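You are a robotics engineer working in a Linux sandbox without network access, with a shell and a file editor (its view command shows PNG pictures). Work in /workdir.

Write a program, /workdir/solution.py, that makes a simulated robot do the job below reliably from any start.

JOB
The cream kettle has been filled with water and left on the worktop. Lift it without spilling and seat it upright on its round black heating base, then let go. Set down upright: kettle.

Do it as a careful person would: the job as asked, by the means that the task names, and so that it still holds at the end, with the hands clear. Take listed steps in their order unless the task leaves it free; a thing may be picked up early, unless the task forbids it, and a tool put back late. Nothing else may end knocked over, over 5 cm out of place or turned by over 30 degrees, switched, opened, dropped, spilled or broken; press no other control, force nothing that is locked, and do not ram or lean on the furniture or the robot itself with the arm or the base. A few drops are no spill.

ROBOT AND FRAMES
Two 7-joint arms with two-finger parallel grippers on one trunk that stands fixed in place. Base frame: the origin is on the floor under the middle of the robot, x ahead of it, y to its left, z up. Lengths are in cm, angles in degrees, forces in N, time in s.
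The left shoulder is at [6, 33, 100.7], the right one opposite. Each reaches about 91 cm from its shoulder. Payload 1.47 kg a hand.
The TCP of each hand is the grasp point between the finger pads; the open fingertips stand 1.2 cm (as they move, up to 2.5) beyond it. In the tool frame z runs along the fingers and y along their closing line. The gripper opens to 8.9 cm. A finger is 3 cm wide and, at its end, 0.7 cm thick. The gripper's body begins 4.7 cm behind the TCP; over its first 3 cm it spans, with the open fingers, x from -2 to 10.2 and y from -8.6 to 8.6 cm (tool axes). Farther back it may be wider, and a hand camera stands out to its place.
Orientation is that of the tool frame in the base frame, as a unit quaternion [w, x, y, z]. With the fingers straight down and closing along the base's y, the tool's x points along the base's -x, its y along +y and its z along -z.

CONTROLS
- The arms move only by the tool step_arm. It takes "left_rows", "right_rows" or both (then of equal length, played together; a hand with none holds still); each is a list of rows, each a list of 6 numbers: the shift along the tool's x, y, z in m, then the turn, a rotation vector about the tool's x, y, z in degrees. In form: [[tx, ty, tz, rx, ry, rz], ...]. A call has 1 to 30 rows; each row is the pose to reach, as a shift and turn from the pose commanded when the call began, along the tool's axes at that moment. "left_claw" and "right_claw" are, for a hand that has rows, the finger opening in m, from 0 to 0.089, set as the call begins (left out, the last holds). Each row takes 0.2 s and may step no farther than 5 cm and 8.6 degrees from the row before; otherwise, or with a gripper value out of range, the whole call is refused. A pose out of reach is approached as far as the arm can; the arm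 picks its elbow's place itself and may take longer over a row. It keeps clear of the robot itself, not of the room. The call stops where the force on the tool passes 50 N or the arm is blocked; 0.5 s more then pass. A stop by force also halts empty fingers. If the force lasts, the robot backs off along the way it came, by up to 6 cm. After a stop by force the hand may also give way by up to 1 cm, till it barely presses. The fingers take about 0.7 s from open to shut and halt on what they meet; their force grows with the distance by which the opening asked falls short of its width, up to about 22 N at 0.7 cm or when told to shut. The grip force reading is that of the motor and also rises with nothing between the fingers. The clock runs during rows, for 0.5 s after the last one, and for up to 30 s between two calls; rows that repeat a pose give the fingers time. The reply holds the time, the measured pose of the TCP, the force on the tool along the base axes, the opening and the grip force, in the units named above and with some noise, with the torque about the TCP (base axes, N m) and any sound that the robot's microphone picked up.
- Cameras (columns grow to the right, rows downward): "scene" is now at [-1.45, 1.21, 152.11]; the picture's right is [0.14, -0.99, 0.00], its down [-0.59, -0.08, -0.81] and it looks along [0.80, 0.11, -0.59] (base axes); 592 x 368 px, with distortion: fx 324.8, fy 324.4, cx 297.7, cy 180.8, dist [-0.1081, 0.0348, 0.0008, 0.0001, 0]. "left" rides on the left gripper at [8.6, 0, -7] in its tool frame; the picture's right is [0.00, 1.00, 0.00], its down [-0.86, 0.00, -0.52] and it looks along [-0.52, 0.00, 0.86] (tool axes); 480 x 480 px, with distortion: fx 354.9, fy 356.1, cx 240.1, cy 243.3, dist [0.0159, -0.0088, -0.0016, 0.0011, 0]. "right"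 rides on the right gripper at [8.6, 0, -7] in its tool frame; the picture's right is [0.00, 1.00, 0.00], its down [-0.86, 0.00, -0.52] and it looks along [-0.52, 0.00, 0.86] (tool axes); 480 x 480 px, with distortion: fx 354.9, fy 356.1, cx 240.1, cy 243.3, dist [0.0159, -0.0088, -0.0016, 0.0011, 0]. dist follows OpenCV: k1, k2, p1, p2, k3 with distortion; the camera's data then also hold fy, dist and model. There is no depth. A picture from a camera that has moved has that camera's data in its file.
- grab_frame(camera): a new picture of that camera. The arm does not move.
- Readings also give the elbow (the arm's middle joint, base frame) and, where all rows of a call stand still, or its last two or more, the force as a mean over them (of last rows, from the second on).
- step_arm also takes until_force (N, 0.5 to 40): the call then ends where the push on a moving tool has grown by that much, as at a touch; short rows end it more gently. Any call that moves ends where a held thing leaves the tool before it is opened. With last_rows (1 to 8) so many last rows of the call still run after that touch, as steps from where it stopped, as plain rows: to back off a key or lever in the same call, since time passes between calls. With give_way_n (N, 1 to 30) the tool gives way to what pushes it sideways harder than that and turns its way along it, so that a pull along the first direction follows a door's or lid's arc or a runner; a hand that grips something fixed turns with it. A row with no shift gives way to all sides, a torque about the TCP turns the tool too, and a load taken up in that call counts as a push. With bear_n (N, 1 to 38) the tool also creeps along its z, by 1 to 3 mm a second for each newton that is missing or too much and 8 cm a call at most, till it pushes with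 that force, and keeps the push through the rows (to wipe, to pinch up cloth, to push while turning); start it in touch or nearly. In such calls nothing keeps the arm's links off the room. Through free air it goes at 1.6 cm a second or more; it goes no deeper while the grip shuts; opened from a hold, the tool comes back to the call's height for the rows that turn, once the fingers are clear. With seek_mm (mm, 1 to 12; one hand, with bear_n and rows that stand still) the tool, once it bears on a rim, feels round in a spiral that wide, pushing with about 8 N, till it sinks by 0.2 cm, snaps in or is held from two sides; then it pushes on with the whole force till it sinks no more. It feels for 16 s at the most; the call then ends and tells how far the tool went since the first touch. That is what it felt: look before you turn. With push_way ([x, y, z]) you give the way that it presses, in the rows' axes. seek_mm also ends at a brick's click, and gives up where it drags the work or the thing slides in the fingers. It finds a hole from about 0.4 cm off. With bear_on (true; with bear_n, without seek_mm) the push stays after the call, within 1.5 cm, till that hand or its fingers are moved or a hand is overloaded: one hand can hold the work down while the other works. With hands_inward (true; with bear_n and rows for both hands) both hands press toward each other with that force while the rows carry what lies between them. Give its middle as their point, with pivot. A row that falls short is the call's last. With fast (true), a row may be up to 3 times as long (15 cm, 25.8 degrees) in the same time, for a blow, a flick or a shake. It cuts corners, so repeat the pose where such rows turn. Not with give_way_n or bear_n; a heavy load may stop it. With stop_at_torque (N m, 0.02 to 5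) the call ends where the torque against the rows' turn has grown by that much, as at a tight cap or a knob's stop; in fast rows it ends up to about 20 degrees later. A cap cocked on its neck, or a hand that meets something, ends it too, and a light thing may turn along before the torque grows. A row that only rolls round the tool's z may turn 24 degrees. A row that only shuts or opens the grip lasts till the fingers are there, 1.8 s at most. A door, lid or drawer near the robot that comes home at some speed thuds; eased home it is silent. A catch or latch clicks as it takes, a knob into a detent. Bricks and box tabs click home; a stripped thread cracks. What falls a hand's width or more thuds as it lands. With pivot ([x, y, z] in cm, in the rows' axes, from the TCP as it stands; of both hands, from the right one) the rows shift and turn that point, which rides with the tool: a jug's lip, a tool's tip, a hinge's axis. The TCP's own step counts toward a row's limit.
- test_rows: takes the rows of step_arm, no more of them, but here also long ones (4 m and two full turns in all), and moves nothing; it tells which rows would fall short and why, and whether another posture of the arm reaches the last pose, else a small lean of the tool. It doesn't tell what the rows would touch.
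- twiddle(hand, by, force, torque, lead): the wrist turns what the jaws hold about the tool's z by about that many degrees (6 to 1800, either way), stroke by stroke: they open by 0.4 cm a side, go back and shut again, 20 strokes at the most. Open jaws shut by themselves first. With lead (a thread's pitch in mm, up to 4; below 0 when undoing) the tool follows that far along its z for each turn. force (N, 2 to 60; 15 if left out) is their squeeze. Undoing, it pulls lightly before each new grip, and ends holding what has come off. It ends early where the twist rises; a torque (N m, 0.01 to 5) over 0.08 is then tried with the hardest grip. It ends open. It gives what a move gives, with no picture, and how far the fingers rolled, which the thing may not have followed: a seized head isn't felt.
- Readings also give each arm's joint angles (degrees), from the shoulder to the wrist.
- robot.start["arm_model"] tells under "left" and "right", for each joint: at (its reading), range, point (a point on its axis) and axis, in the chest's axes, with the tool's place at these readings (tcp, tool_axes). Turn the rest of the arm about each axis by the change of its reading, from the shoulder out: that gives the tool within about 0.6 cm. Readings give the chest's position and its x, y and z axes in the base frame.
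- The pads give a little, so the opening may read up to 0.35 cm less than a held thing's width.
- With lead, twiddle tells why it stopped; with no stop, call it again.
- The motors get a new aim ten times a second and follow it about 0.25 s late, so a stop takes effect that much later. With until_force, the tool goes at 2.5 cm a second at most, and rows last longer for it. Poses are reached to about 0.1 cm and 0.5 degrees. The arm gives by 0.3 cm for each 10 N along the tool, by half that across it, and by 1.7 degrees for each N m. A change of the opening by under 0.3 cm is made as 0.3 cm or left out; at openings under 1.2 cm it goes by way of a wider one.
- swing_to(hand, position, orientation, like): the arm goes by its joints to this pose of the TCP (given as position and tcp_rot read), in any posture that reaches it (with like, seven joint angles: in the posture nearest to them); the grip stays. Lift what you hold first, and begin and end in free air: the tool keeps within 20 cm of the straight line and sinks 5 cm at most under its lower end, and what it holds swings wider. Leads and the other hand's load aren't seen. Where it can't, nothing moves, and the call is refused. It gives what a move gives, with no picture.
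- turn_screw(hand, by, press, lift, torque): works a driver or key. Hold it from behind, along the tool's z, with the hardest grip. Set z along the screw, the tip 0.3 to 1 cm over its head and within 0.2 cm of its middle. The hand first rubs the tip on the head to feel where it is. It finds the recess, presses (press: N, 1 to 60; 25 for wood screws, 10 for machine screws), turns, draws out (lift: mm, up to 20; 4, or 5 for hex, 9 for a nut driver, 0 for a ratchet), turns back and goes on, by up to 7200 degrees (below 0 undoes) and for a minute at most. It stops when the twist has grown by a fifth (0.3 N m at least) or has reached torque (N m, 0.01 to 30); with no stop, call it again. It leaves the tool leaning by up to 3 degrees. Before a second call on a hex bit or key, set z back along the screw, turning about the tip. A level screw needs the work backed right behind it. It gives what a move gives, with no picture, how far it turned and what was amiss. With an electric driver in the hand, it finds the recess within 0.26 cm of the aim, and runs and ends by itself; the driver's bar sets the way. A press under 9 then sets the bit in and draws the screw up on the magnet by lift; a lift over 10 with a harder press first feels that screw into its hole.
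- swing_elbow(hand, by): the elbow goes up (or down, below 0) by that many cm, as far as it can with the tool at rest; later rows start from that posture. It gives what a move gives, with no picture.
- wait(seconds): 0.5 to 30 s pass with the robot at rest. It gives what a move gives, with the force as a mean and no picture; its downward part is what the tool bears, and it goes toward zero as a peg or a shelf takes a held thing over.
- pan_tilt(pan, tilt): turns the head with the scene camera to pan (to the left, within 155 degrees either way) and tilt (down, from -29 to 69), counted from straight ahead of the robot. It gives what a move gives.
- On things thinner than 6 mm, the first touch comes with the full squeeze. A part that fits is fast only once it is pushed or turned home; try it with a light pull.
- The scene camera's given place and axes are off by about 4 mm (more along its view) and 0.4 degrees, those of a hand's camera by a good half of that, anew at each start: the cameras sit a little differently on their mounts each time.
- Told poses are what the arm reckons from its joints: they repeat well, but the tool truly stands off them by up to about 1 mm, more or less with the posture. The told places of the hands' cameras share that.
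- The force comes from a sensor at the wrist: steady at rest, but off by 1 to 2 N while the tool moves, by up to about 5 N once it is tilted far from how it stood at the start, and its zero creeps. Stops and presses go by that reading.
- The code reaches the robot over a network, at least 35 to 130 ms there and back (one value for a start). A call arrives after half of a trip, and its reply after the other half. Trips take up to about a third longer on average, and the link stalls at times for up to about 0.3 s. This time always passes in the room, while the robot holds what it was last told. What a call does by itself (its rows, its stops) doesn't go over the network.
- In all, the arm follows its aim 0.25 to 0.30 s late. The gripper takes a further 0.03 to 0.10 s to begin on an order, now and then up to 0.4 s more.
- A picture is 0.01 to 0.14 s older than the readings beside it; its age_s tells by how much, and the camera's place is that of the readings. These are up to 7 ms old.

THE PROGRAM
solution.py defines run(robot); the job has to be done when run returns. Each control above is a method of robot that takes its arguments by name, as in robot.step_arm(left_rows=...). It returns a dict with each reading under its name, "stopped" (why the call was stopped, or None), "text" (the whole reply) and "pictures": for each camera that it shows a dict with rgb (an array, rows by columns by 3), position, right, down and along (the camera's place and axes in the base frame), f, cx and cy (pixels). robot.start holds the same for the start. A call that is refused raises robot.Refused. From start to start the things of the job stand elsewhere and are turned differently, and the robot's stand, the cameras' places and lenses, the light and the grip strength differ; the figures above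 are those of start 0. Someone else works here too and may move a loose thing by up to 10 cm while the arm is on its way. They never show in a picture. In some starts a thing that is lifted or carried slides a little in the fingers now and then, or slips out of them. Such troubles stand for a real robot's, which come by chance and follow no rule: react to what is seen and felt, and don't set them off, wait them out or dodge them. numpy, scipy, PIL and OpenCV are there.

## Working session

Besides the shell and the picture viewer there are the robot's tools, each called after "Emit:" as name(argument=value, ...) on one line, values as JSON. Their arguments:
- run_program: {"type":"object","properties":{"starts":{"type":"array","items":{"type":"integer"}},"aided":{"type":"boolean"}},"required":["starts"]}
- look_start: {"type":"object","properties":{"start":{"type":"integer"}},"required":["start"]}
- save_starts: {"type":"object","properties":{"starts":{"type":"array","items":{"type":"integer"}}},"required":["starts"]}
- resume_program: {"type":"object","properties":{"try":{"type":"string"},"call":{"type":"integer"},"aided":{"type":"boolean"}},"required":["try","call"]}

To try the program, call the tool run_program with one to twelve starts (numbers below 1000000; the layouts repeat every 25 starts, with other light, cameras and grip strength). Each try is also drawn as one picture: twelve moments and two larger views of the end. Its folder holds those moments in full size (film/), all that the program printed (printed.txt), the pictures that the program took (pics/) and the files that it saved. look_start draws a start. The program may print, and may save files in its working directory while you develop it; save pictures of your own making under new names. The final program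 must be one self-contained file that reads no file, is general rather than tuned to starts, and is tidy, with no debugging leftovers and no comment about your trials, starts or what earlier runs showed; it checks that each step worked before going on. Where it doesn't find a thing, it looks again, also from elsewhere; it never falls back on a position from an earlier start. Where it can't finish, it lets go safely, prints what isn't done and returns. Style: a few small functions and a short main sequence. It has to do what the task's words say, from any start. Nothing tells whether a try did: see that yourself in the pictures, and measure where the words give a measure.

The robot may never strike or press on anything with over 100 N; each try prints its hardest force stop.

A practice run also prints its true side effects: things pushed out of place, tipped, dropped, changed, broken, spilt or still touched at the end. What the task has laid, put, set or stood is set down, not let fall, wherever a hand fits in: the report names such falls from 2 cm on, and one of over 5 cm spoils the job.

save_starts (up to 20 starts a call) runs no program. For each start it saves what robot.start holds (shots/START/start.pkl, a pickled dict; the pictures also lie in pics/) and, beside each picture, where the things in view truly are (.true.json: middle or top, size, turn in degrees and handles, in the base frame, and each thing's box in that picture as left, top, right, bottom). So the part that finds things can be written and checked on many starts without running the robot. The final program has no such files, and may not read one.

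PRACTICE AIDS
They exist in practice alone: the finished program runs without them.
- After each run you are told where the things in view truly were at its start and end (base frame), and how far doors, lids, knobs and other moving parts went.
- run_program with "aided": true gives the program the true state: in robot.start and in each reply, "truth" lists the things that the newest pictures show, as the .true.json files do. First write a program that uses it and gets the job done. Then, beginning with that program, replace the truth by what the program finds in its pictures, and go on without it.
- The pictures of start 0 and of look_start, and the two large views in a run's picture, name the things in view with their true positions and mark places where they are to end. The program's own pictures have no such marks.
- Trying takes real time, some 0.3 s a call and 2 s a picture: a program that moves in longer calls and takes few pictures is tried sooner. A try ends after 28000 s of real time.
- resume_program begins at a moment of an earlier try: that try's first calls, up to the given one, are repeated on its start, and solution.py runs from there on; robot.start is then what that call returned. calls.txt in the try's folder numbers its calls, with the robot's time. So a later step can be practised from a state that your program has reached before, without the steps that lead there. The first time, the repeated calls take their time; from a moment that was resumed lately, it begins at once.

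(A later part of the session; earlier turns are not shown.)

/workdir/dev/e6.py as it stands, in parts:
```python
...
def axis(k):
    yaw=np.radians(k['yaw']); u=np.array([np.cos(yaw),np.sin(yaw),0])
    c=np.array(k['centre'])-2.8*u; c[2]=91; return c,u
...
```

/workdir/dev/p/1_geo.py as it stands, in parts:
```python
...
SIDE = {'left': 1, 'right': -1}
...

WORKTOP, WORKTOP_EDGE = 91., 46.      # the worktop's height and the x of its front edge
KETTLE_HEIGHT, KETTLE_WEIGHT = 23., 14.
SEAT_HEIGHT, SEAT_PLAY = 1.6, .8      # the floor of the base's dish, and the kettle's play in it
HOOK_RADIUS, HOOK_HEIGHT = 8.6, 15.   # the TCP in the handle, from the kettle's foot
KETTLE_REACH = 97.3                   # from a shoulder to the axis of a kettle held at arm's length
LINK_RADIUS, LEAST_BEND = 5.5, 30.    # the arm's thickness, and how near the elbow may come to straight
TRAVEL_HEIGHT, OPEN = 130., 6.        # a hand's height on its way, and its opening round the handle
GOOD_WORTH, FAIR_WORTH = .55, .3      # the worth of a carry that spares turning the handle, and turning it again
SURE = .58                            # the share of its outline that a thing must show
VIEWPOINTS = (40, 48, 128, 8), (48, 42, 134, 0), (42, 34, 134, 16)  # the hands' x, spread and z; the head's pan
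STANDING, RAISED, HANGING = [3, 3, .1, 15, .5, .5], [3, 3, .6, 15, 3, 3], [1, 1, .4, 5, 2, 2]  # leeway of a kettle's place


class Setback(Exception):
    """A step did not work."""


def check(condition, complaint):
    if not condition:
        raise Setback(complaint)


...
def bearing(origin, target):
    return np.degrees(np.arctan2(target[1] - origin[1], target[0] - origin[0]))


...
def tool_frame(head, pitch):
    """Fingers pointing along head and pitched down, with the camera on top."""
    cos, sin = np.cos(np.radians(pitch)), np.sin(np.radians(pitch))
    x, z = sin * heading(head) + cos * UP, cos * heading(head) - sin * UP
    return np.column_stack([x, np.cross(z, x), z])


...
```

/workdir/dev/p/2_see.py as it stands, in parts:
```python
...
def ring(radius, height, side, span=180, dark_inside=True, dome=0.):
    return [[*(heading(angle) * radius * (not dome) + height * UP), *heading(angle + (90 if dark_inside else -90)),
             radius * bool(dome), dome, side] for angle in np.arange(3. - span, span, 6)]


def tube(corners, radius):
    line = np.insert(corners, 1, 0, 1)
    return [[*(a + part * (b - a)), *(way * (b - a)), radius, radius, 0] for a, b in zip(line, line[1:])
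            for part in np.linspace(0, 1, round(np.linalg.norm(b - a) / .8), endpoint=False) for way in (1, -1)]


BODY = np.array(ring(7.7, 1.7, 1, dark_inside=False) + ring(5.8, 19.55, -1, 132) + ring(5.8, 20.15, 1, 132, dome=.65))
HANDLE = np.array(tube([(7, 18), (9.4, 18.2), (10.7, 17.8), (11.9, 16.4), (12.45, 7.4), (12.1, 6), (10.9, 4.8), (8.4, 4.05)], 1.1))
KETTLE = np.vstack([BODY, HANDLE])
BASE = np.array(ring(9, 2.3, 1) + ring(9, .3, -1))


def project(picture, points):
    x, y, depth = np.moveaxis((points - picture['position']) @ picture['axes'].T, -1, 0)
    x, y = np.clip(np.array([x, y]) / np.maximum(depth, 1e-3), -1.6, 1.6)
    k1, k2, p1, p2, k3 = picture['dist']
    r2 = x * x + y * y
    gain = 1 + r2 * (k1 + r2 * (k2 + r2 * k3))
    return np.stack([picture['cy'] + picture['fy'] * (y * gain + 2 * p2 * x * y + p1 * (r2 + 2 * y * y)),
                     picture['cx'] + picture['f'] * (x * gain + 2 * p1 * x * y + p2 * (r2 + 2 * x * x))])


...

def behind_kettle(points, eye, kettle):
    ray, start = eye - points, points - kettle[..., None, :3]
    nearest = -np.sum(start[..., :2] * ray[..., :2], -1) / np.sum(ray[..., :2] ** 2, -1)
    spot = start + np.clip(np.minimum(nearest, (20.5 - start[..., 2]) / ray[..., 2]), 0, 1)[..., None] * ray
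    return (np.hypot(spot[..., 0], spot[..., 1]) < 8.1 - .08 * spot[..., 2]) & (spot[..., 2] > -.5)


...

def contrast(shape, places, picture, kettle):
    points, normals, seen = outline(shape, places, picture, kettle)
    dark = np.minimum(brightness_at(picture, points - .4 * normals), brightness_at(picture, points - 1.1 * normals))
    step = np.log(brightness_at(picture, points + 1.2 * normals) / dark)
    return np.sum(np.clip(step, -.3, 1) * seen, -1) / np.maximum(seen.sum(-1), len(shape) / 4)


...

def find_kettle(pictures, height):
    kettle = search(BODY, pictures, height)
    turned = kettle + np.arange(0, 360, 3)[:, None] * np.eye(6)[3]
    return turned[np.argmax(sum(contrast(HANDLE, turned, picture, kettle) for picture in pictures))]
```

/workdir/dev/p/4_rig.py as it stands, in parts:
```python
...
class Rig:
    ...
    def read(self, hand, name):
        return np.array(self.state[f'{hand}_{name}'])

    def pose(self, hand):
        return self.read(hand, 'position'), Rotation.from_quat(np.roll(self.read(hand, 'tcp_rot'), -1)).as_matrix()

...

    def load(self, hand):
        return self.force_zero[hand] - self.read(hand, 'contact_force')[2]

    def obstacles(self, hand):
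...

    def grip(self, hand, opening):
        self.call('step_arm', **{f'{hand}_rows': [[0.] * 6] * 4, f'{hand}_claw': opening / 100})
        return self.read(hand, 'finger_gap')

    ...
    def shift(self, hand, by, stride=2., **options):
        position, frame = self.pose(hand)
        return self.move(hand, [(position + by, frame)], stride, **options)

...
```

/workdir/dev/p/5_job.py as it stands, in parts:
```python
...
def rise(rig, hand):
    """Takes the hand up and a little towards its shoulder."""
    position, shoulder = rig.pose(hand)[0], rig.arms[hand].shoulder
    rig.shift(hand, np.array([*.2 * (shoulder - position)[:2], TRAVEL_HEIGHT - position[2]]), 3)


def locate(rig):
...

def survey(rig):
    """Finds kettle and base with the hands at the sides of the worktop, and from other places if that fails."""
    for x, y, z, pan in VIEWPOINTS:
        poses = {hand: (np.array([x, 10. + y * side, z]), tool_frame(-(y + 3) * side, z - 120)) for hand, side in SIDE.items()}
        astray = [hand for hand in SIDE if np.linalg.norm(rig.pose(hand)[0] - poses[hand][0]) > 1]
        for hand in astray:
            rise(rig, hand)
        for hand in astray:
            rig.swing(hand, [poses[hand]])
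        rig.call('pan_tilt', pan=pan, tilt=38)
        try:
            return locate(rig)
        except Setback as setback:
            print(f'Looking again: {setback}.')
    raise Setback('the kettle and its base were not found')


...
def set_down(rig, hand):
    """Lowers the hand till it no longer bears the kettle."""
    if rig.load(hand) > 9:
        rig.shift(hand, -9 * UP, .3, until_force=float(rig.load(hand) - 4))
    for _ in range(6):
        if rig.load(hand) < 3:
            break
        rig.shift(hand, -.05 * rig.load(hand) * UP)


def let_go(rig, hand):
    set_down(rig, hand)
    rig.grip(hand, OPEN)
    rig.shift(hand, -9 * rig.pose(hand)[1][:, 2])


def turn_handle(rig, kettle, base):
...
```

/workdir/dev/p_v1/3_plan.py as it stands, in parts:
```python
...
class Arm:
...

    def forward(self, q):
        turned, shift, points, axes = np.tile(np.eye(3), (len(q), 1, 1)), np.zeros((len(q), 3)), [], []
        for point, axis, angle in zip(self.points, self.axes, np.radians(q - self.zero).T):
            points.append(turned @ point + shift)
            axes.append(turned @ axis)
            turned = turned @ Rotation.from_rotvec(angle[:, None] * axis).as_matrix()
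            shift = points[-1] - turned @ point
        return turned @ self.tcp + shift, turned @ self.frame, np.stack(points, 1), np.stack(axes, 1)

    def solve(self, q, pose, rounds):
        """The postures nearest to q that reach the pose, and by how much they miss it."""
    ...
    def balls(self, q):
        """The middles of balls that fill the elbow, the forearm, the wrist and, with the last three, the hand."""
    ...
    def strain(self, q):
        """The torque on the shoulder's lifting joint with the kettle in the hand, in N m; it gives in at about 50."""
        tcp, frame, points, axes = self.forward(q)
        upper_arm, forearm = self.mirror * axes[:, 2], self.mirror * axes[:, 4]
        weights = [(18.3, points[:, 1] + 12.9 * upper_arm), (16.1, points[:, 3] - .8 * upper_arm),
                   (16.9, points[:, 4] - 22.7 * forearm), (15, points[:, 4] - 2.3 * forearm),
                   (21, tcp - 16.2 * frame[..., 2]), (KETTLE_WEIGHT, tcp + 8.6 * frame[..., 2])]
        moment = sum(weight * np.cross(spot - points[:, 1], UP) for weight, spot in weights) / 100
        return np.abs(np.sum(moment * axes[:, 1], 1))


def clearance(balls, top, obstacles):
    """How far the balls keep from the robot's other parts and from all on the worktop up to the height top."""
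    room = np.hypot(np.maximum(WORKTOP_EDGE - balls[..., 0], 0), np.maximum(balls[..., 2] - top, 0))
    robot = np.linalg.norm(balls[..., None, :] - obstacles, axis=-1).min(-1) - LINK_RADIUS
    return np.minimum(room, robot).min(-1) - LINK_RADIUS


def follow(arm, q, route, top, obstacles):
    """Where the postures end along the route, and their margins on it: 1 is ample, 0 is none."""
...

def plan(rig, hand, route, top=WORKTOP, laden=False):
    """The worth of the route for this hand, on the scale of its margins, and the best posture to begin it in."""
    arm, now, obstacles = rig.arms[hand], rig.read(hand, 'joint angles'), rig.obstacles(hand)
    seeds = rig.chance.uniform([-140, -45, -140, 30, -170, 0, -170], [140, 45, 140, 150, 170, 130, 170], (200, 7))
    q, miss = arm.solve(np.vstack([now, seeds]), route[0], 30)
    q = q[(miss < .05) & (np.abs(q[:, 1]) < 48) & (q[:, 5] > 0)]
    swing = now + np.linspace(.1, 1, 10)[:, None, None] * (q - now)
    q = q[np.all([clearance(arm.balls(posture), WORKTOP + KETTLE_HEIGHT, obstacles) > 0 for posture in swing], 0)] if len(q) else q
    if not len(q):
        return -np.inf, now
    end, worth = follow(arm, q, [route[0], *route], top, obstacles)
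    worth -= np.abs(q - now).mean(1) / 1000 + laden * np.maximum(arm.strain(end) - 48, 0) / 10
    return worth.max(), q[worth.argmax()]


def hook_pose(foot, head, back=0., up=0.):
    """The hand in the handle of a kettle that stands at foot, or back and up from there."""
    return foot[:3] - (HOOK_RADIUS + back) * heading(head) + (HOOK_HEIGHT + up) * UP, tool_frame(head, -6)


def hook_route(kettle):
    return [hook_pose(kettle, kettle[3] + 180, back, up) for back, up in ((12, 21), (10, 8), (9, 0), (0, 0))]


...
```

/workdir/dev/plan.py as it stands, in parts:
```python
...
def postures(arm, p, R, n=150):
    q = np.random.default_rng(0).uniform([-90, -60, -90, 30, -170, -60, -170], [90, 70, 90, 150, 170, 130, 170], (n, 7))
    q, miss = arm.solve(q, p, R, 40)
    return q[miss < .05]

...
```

```bash
cd /workdir; tail -3 /tmp/sweep6.txt; cp -r dev/p dev/p_v2; python3 - <<'E'
def sub(f,a,b):
    s=open(f).read(); assert s.count(a)==1,(f,a,s.count(a)); open(f,'w').write(s.replace(a,b))
f='dev/p/1_geo.py'
s=open(f).read(); a=s.index('WORKTOP, WORKTOP_EDGE'); b=s.index('\n\nclass Setback')
s=s[:a]+'''WORKTOP, WORKTOP_EDGE = 91., 46.         # the worktop's height and the x of its front edge
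WORKTOP_MIDDLE = 79., 10.
KETTLE_HEIGHT, KETTLE_WEIGHT = 23., 14.  # cm, N
SEAT_HEIGHT, SEAT_PLAY = 1.6, .8         # the floor of the base's dish, and the kettle's play in it
HOOK_RADIUS, HOOK_HEIGHT = 8.6, 15.      # the TCP in the handle, from the middle of the kettle's foot
KETTLE_REACH = 97.3                      # from a shoulder to the axis of a kettle held at arm's length
LINK_RADIUS, LEAST_BEND = 5.5, 30.       # the arm's thickness, and how near the elbow may come to straight
SHOULDER_TORQUE = 48.                    # N m that the shoulder bears
TRAVEL_HEIGHT, OPEN = 130., 6.           # a hand's height on its way, and its opening round the handle
GOOD_WORTH, FAIR_WORTH = .55, .3         # a carry of this worth needs no turn of the handle, or no second turn
SURE = .58                               # the share of its outline that a thing must show

# Where to look from: the hands' x, their spread to the sides and their z, and the head's pan.
VIEWPOINTS = (40, 48, 128, 8), (48, 42, 134, 0), (42, 34, 134, 16)
# How far the kettle's place may lie from a first guess: on the worktop, on the base, in the hand.
STANDING, RAISED, HANGING = [3, 3, .1, 15, .5, .5], [3, 3, .6, 15, 3, 3], [1, 1, .4, 5, 2, 2]
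'''+s[b:]
open(f,'w').write(s)

f='dev/p/2_see.py'
sub(f,"""BODY = np.array(ring(7.7, 1.7, 1, dark_inside=False) + ring(5.8, 19.55, -1, 132) + ring(5.8, 20.15, 1, 132, dome=.65))
HANDLE = np.array(tube([(7, 18), (9.4, 18.2), (10.7, 17.8), (11.9, 16.4), (12.45, 7.4), (12.1, 6), (10.9, 4.8), (8.4, 4.05)], 1.1))
KETTLE = np.vstack([BODY, HANDLE])
""","""FOOT = ring(7.7, 1.7, 1, dark_inside=False)
LID = ring(5.8, 19.55, -1, 132) + ring(5.8, 20.15, 1, 132, dome=.65)
LOOP = tube([(7, 18), (9.4, 18.2), (10.7, 17.8), (11.9, 16.4), (12.45, 7.4), (12.1, 6), (10.9, 4.8), (8.4, 4.05)], 1.1)
BODY, HANDLE, KETTLE = np.array(FOOT + LID), np.array(LOOP), np.array(FOOT + LID + LOOP)
""")
sub(f,"def project(picture, points):\n","def project(picture, points):\n    \"\"\"The rows and columns at which the points appear.\"\"\"\n")
sub(f,"def behind_kettle(points, eye, kettle):\n","def behind_kettle(points, eye, kettle):\n    \"\"\"Which points the kettle's tapering body hides from the eye.\"\"\"\n")
sub(f,"def contrast(shape, places, picture, kettle):\n","def contrast(shape, places, picture, kettle):\n    \"\"\"How sharply the picture goes from dark to light across the shape's outlines at each place.\"\"\"\n")
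sub(f,"def find_kettle(pictures, height):\n","def find_kettle(pictures, height):\n    \"\"\"The kettle's rough place: first its body, then the way its handle points.\"\"\"\n")

f='dev/p/3_plan.py'
sub(f,"    def forward(self, q):\n","    def forward(self, q):\n        \"\"\"The TCP, the tool's frame, and each joint's point and axis.\"\"\"\n")
sub(f,"with the kettle in the hand, in N m; it gives in at about 50.","with the kettle in the hand, in N m.")
s=open(f).read(); a=s.index('def plan(rig'); b=s.index('def hook_pose')
s=s[:a]+'''def postures(rig, hand, pose):
    """Postures that reach the pose with the upper arm raised and the wrist unflipped, and that the arm can swing to."""
    arm, now, obstacles = rig.arms[hand], rig.read(hand, 'joint angles'), rig.obstacles(hand)
    seeds = rig.chance.uniform([-140, -45, -140, 30, -170, 0, -170], [140, 45, 140, 150, 170, 130, 170], (200, 7))
    q, miss = arm.solve(np.vstack([now, seeds]), pose, 30)
    usable = (miss < .05) & (np.abs(q[:, 1]) < 48) & (q[:, 5] > 0)
    for part in np.linspace(.1, 1, 10):
        usable &= clearance(arm.balls(now + part * (q - now)), WORKTOP + KETTLE_HEIGHT, obstacles) > 0
    return q[usable]


def plan(rig, hand, route, top=WORKTOP, laden=False):
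    """The worth of the route for this hand, on the scale of its margins, and the best posture to begin it in."""
    arm, now, q = rig.arms[hand], rig.read(hand, 'joint angles'), postures(rig, hand, route[0])
    if not len(q):
        return -np.inf, now
    end, worth = follow(arm, q, [route[0], *route], top, rig.obstacles(hand))
    worth -= np.abs(q - now).mean(1) / 1000 + laden * np.maximum(arm.strain(end) - SHOULDER_TORQUE, 0) / 10
    return worth.max(), q[worth.argmax()]


'''+s[b:]
open(f,'w').write(s)
sub(f,"def hook_route(kettle):\n","def hook_route(kettle):\n    \"\"\"Down behind the handle, then level into it.\"\"\"\n")

f='dev/p/4_rig.py'
sub(f,"    def load(self, hand):\n","    def load(self, hand):\n        \"\"\"The weight that the hand has taken up since it was tared.\"\"\"\n")
sub(f,"    def grip(self, hand, opening):\n","    def grip(self, hand, opening):\n        \"\"\"Drives the fingers to the opening, and tells the gap at which they halt.\"\"\"\n")

f='dev/p/5_job.py'
sub(f,"""TRAVEL_HEIGHT - position[2]]), 3)
""","""TRAVEL_HEIGHT - position[2]]), 3)
    check(rig.pose(hand)[0][2] > TRAVEL_HEIGHT - 8, f'the {hand} hand could not rise')
""")
sub(f,"""def survey(rig):
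""","""def lookout(hand, x, spread, z):
    \"\"\"A pose at the side of the worktop from which the hand's camera overlooks it.\"\"\"
    position = np.array([x, WORKTOP_MIDDLE[1] + spread * SIDE[hand], z])
    return position, tool_frame(bearing(position, WORKTOP_MIDDLE), z - 120)


def survey(rig):
""")
sub(f,"""    for x, y, z, pan in VIEWPOINTS:
        poses = {hand: (np.array([x, 10. + y * side, z]), tool_frame(-(y + 3) * side, z - 120)) for hand, side in SIDE.items()}
""","""    for *spot, pan in VIEWPOINTS:
        poses = {hand: lookout(hand, *spot) for hand in SIDE}
""")
sub(f,"    for _ in range(6):\n        if rig.load(hand) < 3:","    for _ in range(15):\n        if rig.load(hand) < 3:")
sub(f,"""def let_go(rig, hand):
    set_down(rig, hand)
    rig.grip(hand, OPEN)
    rig.shift(hand, -9 * rig.pose(hand)[1][:, 2])
""","""def let_go(rig, hand):
    \"\"\"Sets down what the hand bears, opens it and draws it back.\"\"\"
    set_down(rig, hand)
    check(rig.grip(hand, OPEN) > OPEN - 1, 'the fingers did not open')
    check(rig.shift(hand, -9 * rig.pose(hand)[1][:, 2]), 'the hand could not draw back')
""")
E
sh dev/build.sh; awk 'length>125{print FILENAME": "FNR": "length}' solution.py
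sh dev/build.sh debug; cat >> solution.py <<'E'
_loc=locate; N=[0]
def locate(rig):
    r=_loc(rig); N[0]+=1
    check(N[0]>2,'injected'); return r
E
```

```text
17 13 (68,3)l90,ok (64,11)l90,ok (54,11)l75,ok (54,3)l75,ok (54,-5)l75,ok (64,-5)l90,ok
18 295 (66,16)l-45,ok (62,24)l-30,ok (54,24)r-30,ok (54,16)r-30,ok (54,8)l-30,ok (62,8)l-30,ok
19 269 (72,12)ok (68,20)ok (58,20)ok (54,12)ok (58,4)ok (68,4)ok
651 solution.py
solution.py: 204: 127
solution.py: 367: 131
solution.py: 549: 128
713 solution.py
```

Emit:
run_program(starts=[150,157,159,167])

```text
start 150: the program ran to its end; ended at 98 s after 62 calls; force stops 1, the hardest at 50 N; side effects: none; picture: runs/023_start150/film.png
truly, at the start (base frame, cm): kettle middle [62.5, 33.0, 100.8], turned -117.0 degrees; kettle base middle [98.8, 0.8, 92.1], turned -85.0 degrees; kettle lid middle [63.8, 35.5, 110.9], turned to -0.0 degrees (shut 0.0, open 82.0); kettle switch middle [52.8, 35.3, 93.2], turned to -0.0 degrees (shut 0.0, open 14.0)
truly, at the end (base frame, cm): kettle middle [95.6, -1.1, 103.1], turned -149.0 degrees; kettle base middle [98.8, 0.8, 92.1], turned -85.0 degrees; folded tea towel middle [88.0, 28.0, 91.8], turned -84.0 degrees; kettle switch middle [88.6, 5.9, 95.5], turned to 0.0 degrees (shut 0.0, open 14.0); washing-up liquid middle [99.0, 43.0, 102.2], turned -75.0 degrees; kettle lid middle [98.1, 0.3, 113.2], turned to -0.0 degrees (shut 0.0, open 82.0); kettle base cord middle [97.1, 8.6, 97.7]; kettle base plug middle [107.8, 10.0, 107.0], turned -90.0 degrees
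truly, parts that move: kettle lid turns from 0 (shut) to 82 (open) degrees: -0 at the start, -0 to -0 on the way, -0 at the end; kettle switch turns from 0 (shut) to 14 (open) degrees: -0 at the start, -0 to -0 on the way, 0 at the end
Looking again: injected.
Looking again: injected.
Setback: the right arm has no safe way.
Done: the kettle stands on its base.

start 157: the program ran to its end; ended at 103 s after 61 calls; force stops 0; side effects: none; picture: runs/023_start157/film.png
truly, at the start (base frame, cm): kettle middle [65.0, -13.9, 100.8], turned -101.0 degrees; kettle base middle [93.2, -21.5, 92.1], turned 0.0 degrees; kettle lid middle [65.6, -11.1, 110.9], turned to -0.0 degrees (shut 0.0, open 82.0); kettle switch middle [55.1, -14.4, 93.2], turned to -0.0 degrees (shut 0.0, open 14.0)
truly, at the end (base frame, cm): kettle middle [90.9, -22.9, 102.4], turned -153.0 degrees; kettle base middle [93.2, -21.5, 92.1], turned 0.0 degrees; folded tea towel middle [93.0, 23.0, 91.8], turned -84.0 degrees; kettle lid middle [93.4, -21.6, 112.5], turned to -0.0 degrees (shut 0.0, open 82.0); kettle switch middle [84.3, -15.4, 94.8], turned to 0.0 degrees (shut 0.0, open 14.0); kettle base cord middle [101.2, -1.4, 95.6]; kettle base plug middle [112.8, 5.0, 107.0], turned -90.0 degrees
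truly, parts that move: kettle lid turns from 0 (shut) to 82 (open) degrees: -0 at the start, -0 to -0 on the way, -0 at the end; kettle switch turns from 0 (shut) to 14 (open) degrees: -0 at the start, -0 to -0 on the way, 0 at the end
Looking again: injected.
Looking again: injected.
Setback: the right arm has no safe way.
Done: the kettle stands on its base.

start 159: the program ran to its end; ended at 156 s after 89 calls; force stops 0; side effects: none; picture: runs/023_start159/film.png
truly, at the start (base frame, cm): kettle middle [61.8, 37.7, 100.8], turned -143.0 degrees; kettle base middle [98.2, 4.6, 92.1], turned -139.0 degrees; kettle switch middle [54.1, 44.0, 93.2], turned to -0.0 degrees (shut 0.0, open 14.0)
truly, at the end (base frame, cm): kettle middle [95.7, 6.0, 102.4], turned 151.0 degrees; kettle base middle [98.2, 4.6, 92.1], turned -139.0 degrees; kettle lid middle [98.1, 4.6, 112.5], turned to -0.0 degrees (shut 0.0, open 82.0)
truly, parts that move: kettle switch turns from 0 (shut) to 14 (open) degrees: -0 at the start, -0 to -0 on the way, 0 at the end; kettle lid turns from 0 (shut) to 82 (open) degrees: -0 at the start, -0 to -0 on the way, -0 at the end
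Looking again: injected.
Looking again: injected.
Setback: the right arm has no safe way.
Looking again: the kettle and its base are not both in sight.
Done: the kettle stands on its base.

start 167: the program ran to its end; ended at 150 s after 78 calls; force stops 0; side effects: none; picture: runs/023_start167/film.png
truly, at the start (base frame, cm): kettle middle [62.1, 3.7, 100.8], turned 13.0 degrees; kettle base middle [88.0, -12.9, 92.1], turned -4.0 degrees; kettle lid middle [59.3, 3.1, 110.9], turned to -0.0 degrees (shut 0.0, open 82.0)
truly, at the end (base frame, cm): kettle middle [86.1, -10.6, 102.4], turned 131.0 degrees; kettle base middle [88.0, -12.9, 92.1], turned -4.0 degrees; kettle lid middle [87.9, -12.7, 112.5], turned to -0.0 degrees (shut 0.0, open 82.0)
truly, parts that move: kettle lid turns from 0 (shut) to 82 (open) degrees: -0 at the start, -0 to -0 on the way, -0 at the end; kettle switch turns from 0 (shut) to 14 (open) degrees: -0 at the start, -0 to -0 on the way, 0 at the end
Looking again: injected.
Looking again: injected.
Setback: the right arm has no safe way.
Done: the kettle stands on its base.
```

```bash
cd /workdir; cut -c1-250 runs/023_start150/trace.txt | head -36; grep -n "stopped" runs/023_start150/trace.txt | cut -c1-300; echo; cut -c1-200 runs/023_start159/trace.txt | head -50
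```

```text
1.3 survey/rise/shift/move left p=[27.5, 23.6, 130.0] hd=-27 F=[-0.1, 0.0, -0.1] load=0.1 gap=8.89 q=[74, -32, -22, 82, -14, 126, -134] fk=0.07 
2.9 survey/rise/shift/move right p=[32.0, -12.3, 130.0] hd=0 F=[0.4, 0.2, -0.2] load=0.2 gap=8.89 q=[34, -10, 4, 69, 1, 121, -142] fk=0.08 
5.2 survey/swing left p=[40.0, 58.0, 128.0] hd=-51 F=[0.9, 0.1, -0.4] load=0.4 gap=8.89 q=[33, -31, -81, 98, 51, 95, -93] fk=0.06 
7.8 survey/swing right p=[40.0, -38.0, 128.0] hd=51 F=[0.0, 2.9, 3.1] load=-3.1 gap=8.89 q=[-49, -34, -5, 129, 78, 102, -97] fk=0.08 
   SEE survey/locate/locate k [63.8, 35.8, 91.4, 243.4, 0.7, -0.7] b [98.8, 0.9, 91.1] sup [0.89, 1.0] off [-34.95, 34.91, 0.25]
   SEE survey/locate/locate k [63.8, 35.6, 91.0, 243.1, 0.1, -0.2] b [98.7, 0.8, 91.0] sup [0.87, 1.0] off [-34.95, 34.81, 0.04]
   FAILED injected
14.3 survey/rise/shift/move left p=[33.1, 53.0, 130.0] hd=-51 F=[0.2, -0.2, -0.6] load=0.6 gap=8.89 q=[9, -38, -60, 109, 50, 97, -89] fk=0.06 
15.6 survey/rise/shift/move right p=[33.2, -37.0, 130.0] hd=51 F=[0.4, 2.5, 2.9] load=-2.9 gap=8.89 q=[-51, -42, -11, 131, 74, 110, -92] fk=0.08 
17.3 survey/swing left p=[48.0, 52.0, 134.0] hd=-54 F=[0.3, -0.1, -0.5] load=0.5 gap=8.89 q=[49, -22, -84, 85, 54, 92, -84] fk=0.04 
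18.8 survey/swing right p=[48.0, -32.0, 134.0] hd=54 F=[0.0, 2.5, 3.0] load=-3.0 gap=8.89 q=[-43, -26, 7, 111, 79, 92, -86] fk=0.07 
   SEE survey/locate/locate k [63.8, 35.8, 91.4, 243.2, 0.5, -0.5] b [98.7, 0.9, 91.1] sup [0.84, 1.0] off [-34.91, 34.87, 0.24]
   SEE survey/locate/locate k [63.8, 35.6, 91.0, 243.0, 0.1, -0.1] b [98.7, 0.8, 91.0] sup [0.84, 1.0] off [-34.91, 34.83, 0.02]
   FAILED injected
25.5 survey/rise/shift/move left p=[39.6, 48.1, 130.0] hd=-54 F=[0.6, -0.2, -0.7] load=0.7 gap=8.89 q=[15, -34, -54, 108, 49, 89, -87] fk=0.09 
27.0 survey/rise/shift/move right p=[39.6, -32.2, 130.0] hd=54 F=[0.4, 3.0, 2.9] load=-2.9 gap=8.89 q=[-45, -40, -1, 127, 76, 100, -90] fk=0.08 
28.3 survey/swing left p=[42.0, 44.1, 134.0] hd=-42 F=[0.5, -0.4, -0.6] load=0.6 gap=8.89 q=[3, -38, -35, 114, 52, 74, -77] fk=0.05 
   FAILED the right arm has no safe way
29.8 survey/rise/shift/move left p=[34.8, 41.8, 130.0] hd=-43 F=[0.5, -0.1, -0.4] load=0.4 gap=8.89 q=[-5, -53, -31, 129, 48, 75, -76] fk=0.05 
31.1 survey/rise/shift/move right p=[32.8, -32.3, 129.9] hd=53 F=[0.0, 3.0, 2.7] load=-2.7 gap=8.89 q=[-47, -48, -8, 131, 71, 107, -88] fk=0.03 
33.0 survey/swing left p=[40.0, 58.0, 128.0] hd=-51 F=[0.6, -0.3, -0.6] load=0.6 gap=8.89 q=[33, -29, -82, 98, 53, 96, -94] fk=0.03 
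34.3 survey/swing right p=[40.0, -38.1, 128.0] hd=51 F=[0.3, 2.7, 3.4] load=-3.4 gap=8.89 q=[-44, -34, -7, 129, 76, 100, -97] fk=0.04 
   SEE survey/locate/locate k [63.8, 35.8, 91.4, 243.4, 0.8, -0.6] b [98.8, 0.9, 91.1] sup [0.91, 1.0] off [-35.0, 34.94, 0.26]
   SEE survey/locate/locate k [63.8, 35.6, 91.0, 243.2, 0.1, -0.2] b [98.8, 0.8, 91.0] sup [0.89, 1.0] off [-35.0, 34.83, 0.04]
   PLAN (np.float64(0.6354202313763551), 'right', np.int64(12))
43.9 fetch/swing right p=[54.5, 17.2, 127.0] hd=63 F=[-0.2, 2.7, 3.6] load=-3.6 gap=8.89 q=[55, 8, -12, 95, 132, 28, -131] fk=0.03 
45.8 fetch/grip right p=[54.5, 17.3, 127.0] hd=63 F=[-0.3, 2.6, 3.6] load=-3.6 gap=6.01 q=[55, 8, -12, 94, 131, 28, -131] fk=0.06 
   SEE fetch/confirm k [63.8, 35.6, 91.1, 243.0, 0.0, -0.2] b [98.9, 0.8, 91.0] sup [0.87, 1.0] off [-35.09, 34.87, 0.06]
55.5 fetch/move right p=[55.9, 19.9, 106.1] hd=63 F=[-0.4, 2.6, 3.8] load=-3.8 gap=6.01 q=[52, 23, -12, 106, 152, 51, -154] fk=0.12 
   SEE fetch/confirm k [63.9, 35.7, 91.1, 242.9, 0.1, -0.2] b [99.0, 0.8, 91.0] sup [0.87, 1.0] off [-35.14, 34.88, 0.07]
59.7 fetch/hook/move right p=[59.0, 26.2, 106.1] hd=63 F=[-0.1, 2.6, 3.5] load=0.3 gap=6.01 q=[55, 36, -14, 87, 154, 44, -150] fk=0.09 
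62.6 fetch/hook/move right p=[59.9, 27.8, 106.1] hd=63 F=[-0.2, 2.8, 3.8] load=0.0 gap=6.01 q=[55, 39, -13, 81, 154, 42, -149] fk=0.05 stopped in row 11 (right hand): the force on the tool changed by as mu
63.5 fetch/hook/shift/move right p=[59.8, 27.7, 106.0] hd=63 F=[-0.1, 2.6, 3.5] load=0.3 gap=6.01 q=[55, 39, -13, 82, 154, 42, -150] fk=0.09 
65.6 fetch/hook/grip right p=[59.8, 27.7, 105.9] hd=63 F=[0.7, 5.0, 3.5] load=0.3 gap=1.33 q=[55, 39, -13, 82, 154, 42, -149] fk=0.03 
67.6 fetch/carry/move right p=[59.8, 27.5, 109.2] hd=63 F=[-0.3, 2.1, -11.0] load=14.8 gap=1.33 q=[55, 36, -13, 80, 151, 38, -146] fk=0.07 
69.4 fetch/carry/move right p=[64.6, 20.9, 110.2] hd=57 F=[-0.6, 2.5, -10.1] load=13.9 gap=1.27 q=[51, 33, -16, 85, 152, 40, -147] fk=0.10 
32:62.6 fetch/hook/move right p=[59.9, 27.8, 106.1] hd=63 F=[-0.2, 2.8, 3.8] load=0.0 gap=6.01 q=[55, 39, -13, 81, 154, 42, -149] fk=0.05 stopped in row 11 (right hand): the force on the tool changed by as mu
43:84.9 fetch/carry/reach_out/move right p=[90.8, -4.3, 108.2] hd=32 F=[-0.9, 2.0, -5.7] load=9.5 gap=1.27 q=[26, 66, -25, 35, 148, 24, -125] fk=0.03 stopped in row 8 (right hand): the force on the tool passed its limit 
44:86.3 fetch/seat/set_down/shift/move right p=[90.8, -4.2, 108.1] hd=31 F=[2.3, 3.1, -2.7] load=6.5 gap=1.27 q=[26, 66, -25, 36, 150, 24, -127] fk=0.07 stopped in row 4 (right hand): the force on the tool changed by as muc

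1.4 survey/rise/shift/move left p=[23.7, 59.8, 130.0] hd=63 F=[0.4, 0.4, 0.0] load=0.0 gap=8.88 q=[-28, -13, -20, 71, -5, 121, 129] fk=0.01 
2.9 survey/rise/shift/move right p=[26.4, -10.9, 130.0] hd=45 F=[0.0, -0.1, -0.1] load=0.1 gap=8.88 q=[42, -16, 4, 75, 1, 121, -134] fk=0.03 
8.3 survey/swing left p=[40.0, 58.0, 128.0] hd=-51 F=[-0.1, 0.0, 1.0] load=-1.0 gap=8.88 q=[-38, 2, -35, 95, 77, 122, -104] fk=0.08 
11.0 survey/swing right p=[40.0, -38.0, 128.1] hd=51 F=[0.5, 0.7, 0.5] load=-0.5 gap=8.88 q=[-49, -34, -5, 129, 78, 102, -98] fk=0.04 
   SEE survey/locate/locate k [64.5, 39.1, 91.2, 216.4, -0.1, -1.1] b [98.4, 4.5, 91.0] sup [0.85, 1.0] off [-33.94, 34.64, 0.13]
   SEE survey/locate/locate k [64.3, 39.3, 91.0, 216.9, -0.1, -0.2] b [98.4, 4.5, 91.0] sup [0.89, 1.0] off [-34.11, 34.83, 0.0]
   FAILED injected
16.9 survey/rise/shift/move left p=[33.2, 53.0, 130.0] hd=-51 F=[0.0, -0.2, 1.0] load=-1.0 gap=8.88 q=[-38, -14, -35, 106, 70, 121, -101] fk=0.01 
18.0 survey/rise/shift/move right p=[33.2, -37.0, 129.9] hd=51 F=[0.4, 0.2, -0.2] load=0.2 gap=8.88 q=[-50, -42, -12, 132, 74, 109, -92] fk=0.07 
19.4 survey/swing left p=[48.0, 51.9, 134.0] hd=-54 F=[-0.2, -0.3, 0.4] load=-0.4 gap=8.88 q=[-30, 3, -28, 83, 78, 113, -91] fk=0.08 
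20.6 survey/swing right p=[48.0, -32.0, 134.0] hd=54 F=[0.3, 1.0, 0.2] load=-0.2 gap=8.88 q=[-45, -26, 8, 111, 79, 92, -86] fk=0.08 
   SEE survey/locate/locate k [64.4, 39.2, 91.1, 216.7, -0.3, -0.4] b [98.4, 4.5, 91.0] sup [0.9, 0.95] off [-34.03, 34.69, 0.09]
   SEE survey/locate/locate k [64.3, 39.2, 91.0, 216.8, -0.2, -0.1] b [98.4, 4.5, 91.0] sup [0.9, 0.97] off [-34.05, 34.78, 0.0]
   FAILED injected
27.0 survey/rise/shift/move left p=[39.6, 48.2, 129.9] hd=-53 F=[0.0, -0.4, 0.5] load=-0.5 gap=8.88 q=[-28, -17, -30, 106, 66, 109, -97] fk=0.03 
28.4 survey/rise/shift/move right p=[39.6, -32.2, 129.9] hd=54 F=[0.5, 0.6, -0.3] load=0.3 gap=8.88 q=[-46, -40, 0, 127, 76, 100, -90] fk=0.02 
29.7 survey/swing left p=[42.0, 44.0, 134.0] hd=-43 F=[0.5, 0.2, 0.7] load=-0.7 gap=8.88 q=[-26, -29, -20, 112, 66, 89, -84] fk=0.05 
   FAILED the right arm has no safe way
31.1 survey/rise/shift/move left p=[34.8, 41.8, 130.0] hd=-43 F=[0.2, 0.2, 0.8] load=-0.8 gap=8.88 q=[-30, -43, -22, 127, 61, 91, -86] fk=0.06 
32.3 survey/rise/shift/move right p=[32.9, -32.4, 130.0] hd=53 F=[0.9, 0.6, 0.3] load=-0.3 gap=8.88 q=[-47, -48, -8, 131, 72, 108, -88] fk=0.04 
34.1 survey/swing left p=[40.0, 58.0, 128.0] hd=-51 F=[0.1, -0.2, 1.0] load=-1.0 gap=8.88 q=[-46, 2, -27, 95, 77, 122, -104] fk=0.07 
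35.2 survey/swing right p=[40.0, -38.0, 128.0] hd=51 F=[0.8, 0.5, -0.1] load=0.1 gap=8.88 q=[-44, -34, -7, 129, 77, 100, -97] fk=0.04 
   SEE survey/locate/locate k [62.2, 34.9, 92.2, 103.0, -1.5, 1.4] b [98.5, 4.4, 91.0] sup [0.4, 1.0] off [-36.29, 30.48, 1.19]
   FAILED the kettle and its base are not both in sight
39.8 survey/rise/shift/move left p=[33.2, 53.0, 129.9] hd=-51 F=[-0.1, 0.2, 0.1] load=-0.1 gap=8.88 q=[-47, -12, -28, 106, 72, 123, -102] fk=0.05 
41.0 survey/rise/shift/move right p=[33.2, -37.0, 130.0] hd=51 F=[0.5, 0.8, 0.0] load=0.0 gap=8.88 q=[-47, -43, -13, 132, 73, 107, -92] fk=0.06 
42.3 survey/swing left p=[48.0, 52.0, 134.0] hd=-54 F=[0.0, 0.1, 0.4] load=-0.4 gap=8.88 q=[-38, 3, -20, 83, 78, 112, -91] fk=0.06 
44.4 survey/swing right p=[48.0, -32.1, 134.0] hd=54 F=[0.3, 0.7, 0.3] load=-0.3 gap=8.88 q=[-43, -26, 6, 112, 79, 91, -86] fk=0.05 
   SEE survey/locate/locate k [64.4, 39.2, 91.1, 216.8, -0.3, -0.4] b [98.4, 4.5, 91.0] sup [0.9, 0.93] off [-34.03, 34.71, 0.09]
   SEE survey/locate/locate k [64.3, 39.3, 91.0, 216.9, -0.1, -0.1] b [98.4, 4.5, 91.0] sup [0.9, 0.93] off [-34.06, 34.79, 0.0]
   PLAN (-inf, 'left', np.int64(-7))
   TURN ('left', np.int64(-75))
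62.4 turn_handle/swing left p=[48.6, 32.6, 127.3] hd=6 F=[0.0, 0.4, 0.0] load=0.0 gap=8.88 q=[-40, -30, 26, 102, 17, 76, 28] fk=0.02 
64.3 turn_handle/grip left p=[48.6, 32.5, 127.3] hd=6 F=[0.2, 0.2, 0.3] load=-0.3 gap=6.01 q=[-40, -30, 26, 102, 17, 76, 28] fk=0.01 
69.6 turn_handle/move left p=[52.4, 33.0, 116.4] hd=6 F=[-0.2, 0.0, 0.4] load=-0.4 gap=6.01 q=[-39, -29, 31, 119, 18, 57, 27] fk=0.04 
   SEE turn_handle/confirm k [64.5, 39.3, 91.0, 216.9, -0.2, -0.2] b [98.6, 4.5, 91.0] sup [0.91, 0.93] off [-34.09, 34.77, 0.01]
73.8 turn_handle/move left p=[56.6, 33.4, 109.3] hd=6 F=[-0.2, 0.0, 0.1] load=0.3 gap=6.01 q=[-40, -21, 36, 124, 15, 43, 30] fk=0.05 
75.6 turn_handle/grip left p=[56.7, 33.4, 109.3] hd=6 F=[2.1, -0.6, 0.1] load=0.3 gap=2.48 q=[-42, -21, 38, 124, 16, 43, 28] fk=0.09 
83.0 turn_handle/move left p=[56.2, 44.8, 109.3] hd=5 F=[1.6, 1.2, 0.1] load=0.3 gap=2.51 q=[-28, -14, 12, 122, 12, 43, -59] fk=0.12 
84.1 turn_handle/move left p=[56.8, 45.3, 109.3] hd=6 F=[1.8, -0.5, -0.2] load=0.6 gap=2.51 q=[-27, -14, 11, 122, 11, 42, -64] fk=0.05 
86.7 turn_handle/let_go/grip left p=[56.8, 45.3, 109.4] hd=7 F=[0.1, 0.2, 0.1] load=0.3 gap=6.01 q=[-27, -14, 11, 122, 10, 42, -64] fk=0.08 
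88.3 turn_handle/let_go/shift/move left p=[52.2, 44.8, 117.2] hd=7 F=[0.2, -0.1, 0.1] load=0.3 gap=6.01 q=[-29, -22, 10, 116, 12, 56, -65] fk=0.04 
90.2 survey/rise/shift/move left p=[43.0, 42.5, 130.1] hd=7 F=[-0.3, 0.0, 0.3] load=0.1 gap=6.01 q=[-30, -31, 6, 100, 12, 81, -64] fk=0.05 
92.4 survey/rise/shift/move right p=[39.6, -32.2, 130.0] hd=54 F=[0.6, 0.3, 0.2] load=-0.2 gap=8.88 q=[-44, -40, -1, 127, 76, 99, -90] fk=0.05 
94.8 survey/swing left p=[40.0, 58.0, 128.0] hd=-51 F=[0.5, 0.0, 0.6] load=-0.2 gap=6.01 q=[-3, 6, -73, 95, 81, 126, -104] fk=0.06 
95.9 survey/swing right p=[40.0, -38.0, 128.0] hd=51 F=[1.1, 0.2, 0.4] load=-0.4 gap=8.88 q=[-44, -34, -7, 129, 77, 100, -97] fk=0.05 
   SEE survey/locate/locate k [64.4, 38.8, 91.1, 138.5, 0.0, -0.7] b [98.4, 4.5, 91.0] sup [0.89, 1.0] off [-34.08, 34.35, 0.05]
   SEE survey/locate/locate k [64.3, 38.8, 91.0, 138.5, 0.1, -0.2] b [98.4, 4.4, 91.0] sup [0.89, 1.0] off [-34.17, 34.38, -0.01]
   PLAN (np.float64(0.7746519616370691), 'left', np.int64(-12))
103.4 fetch/swing left p=[48.8, 52.5, 127.0] hd=-42 F=[-0.2, 0.2, 0.5] load=-0.1 gap=6.01 q=[6, -15, -55, 116, 84, 88, -108] fk=0.03 
```

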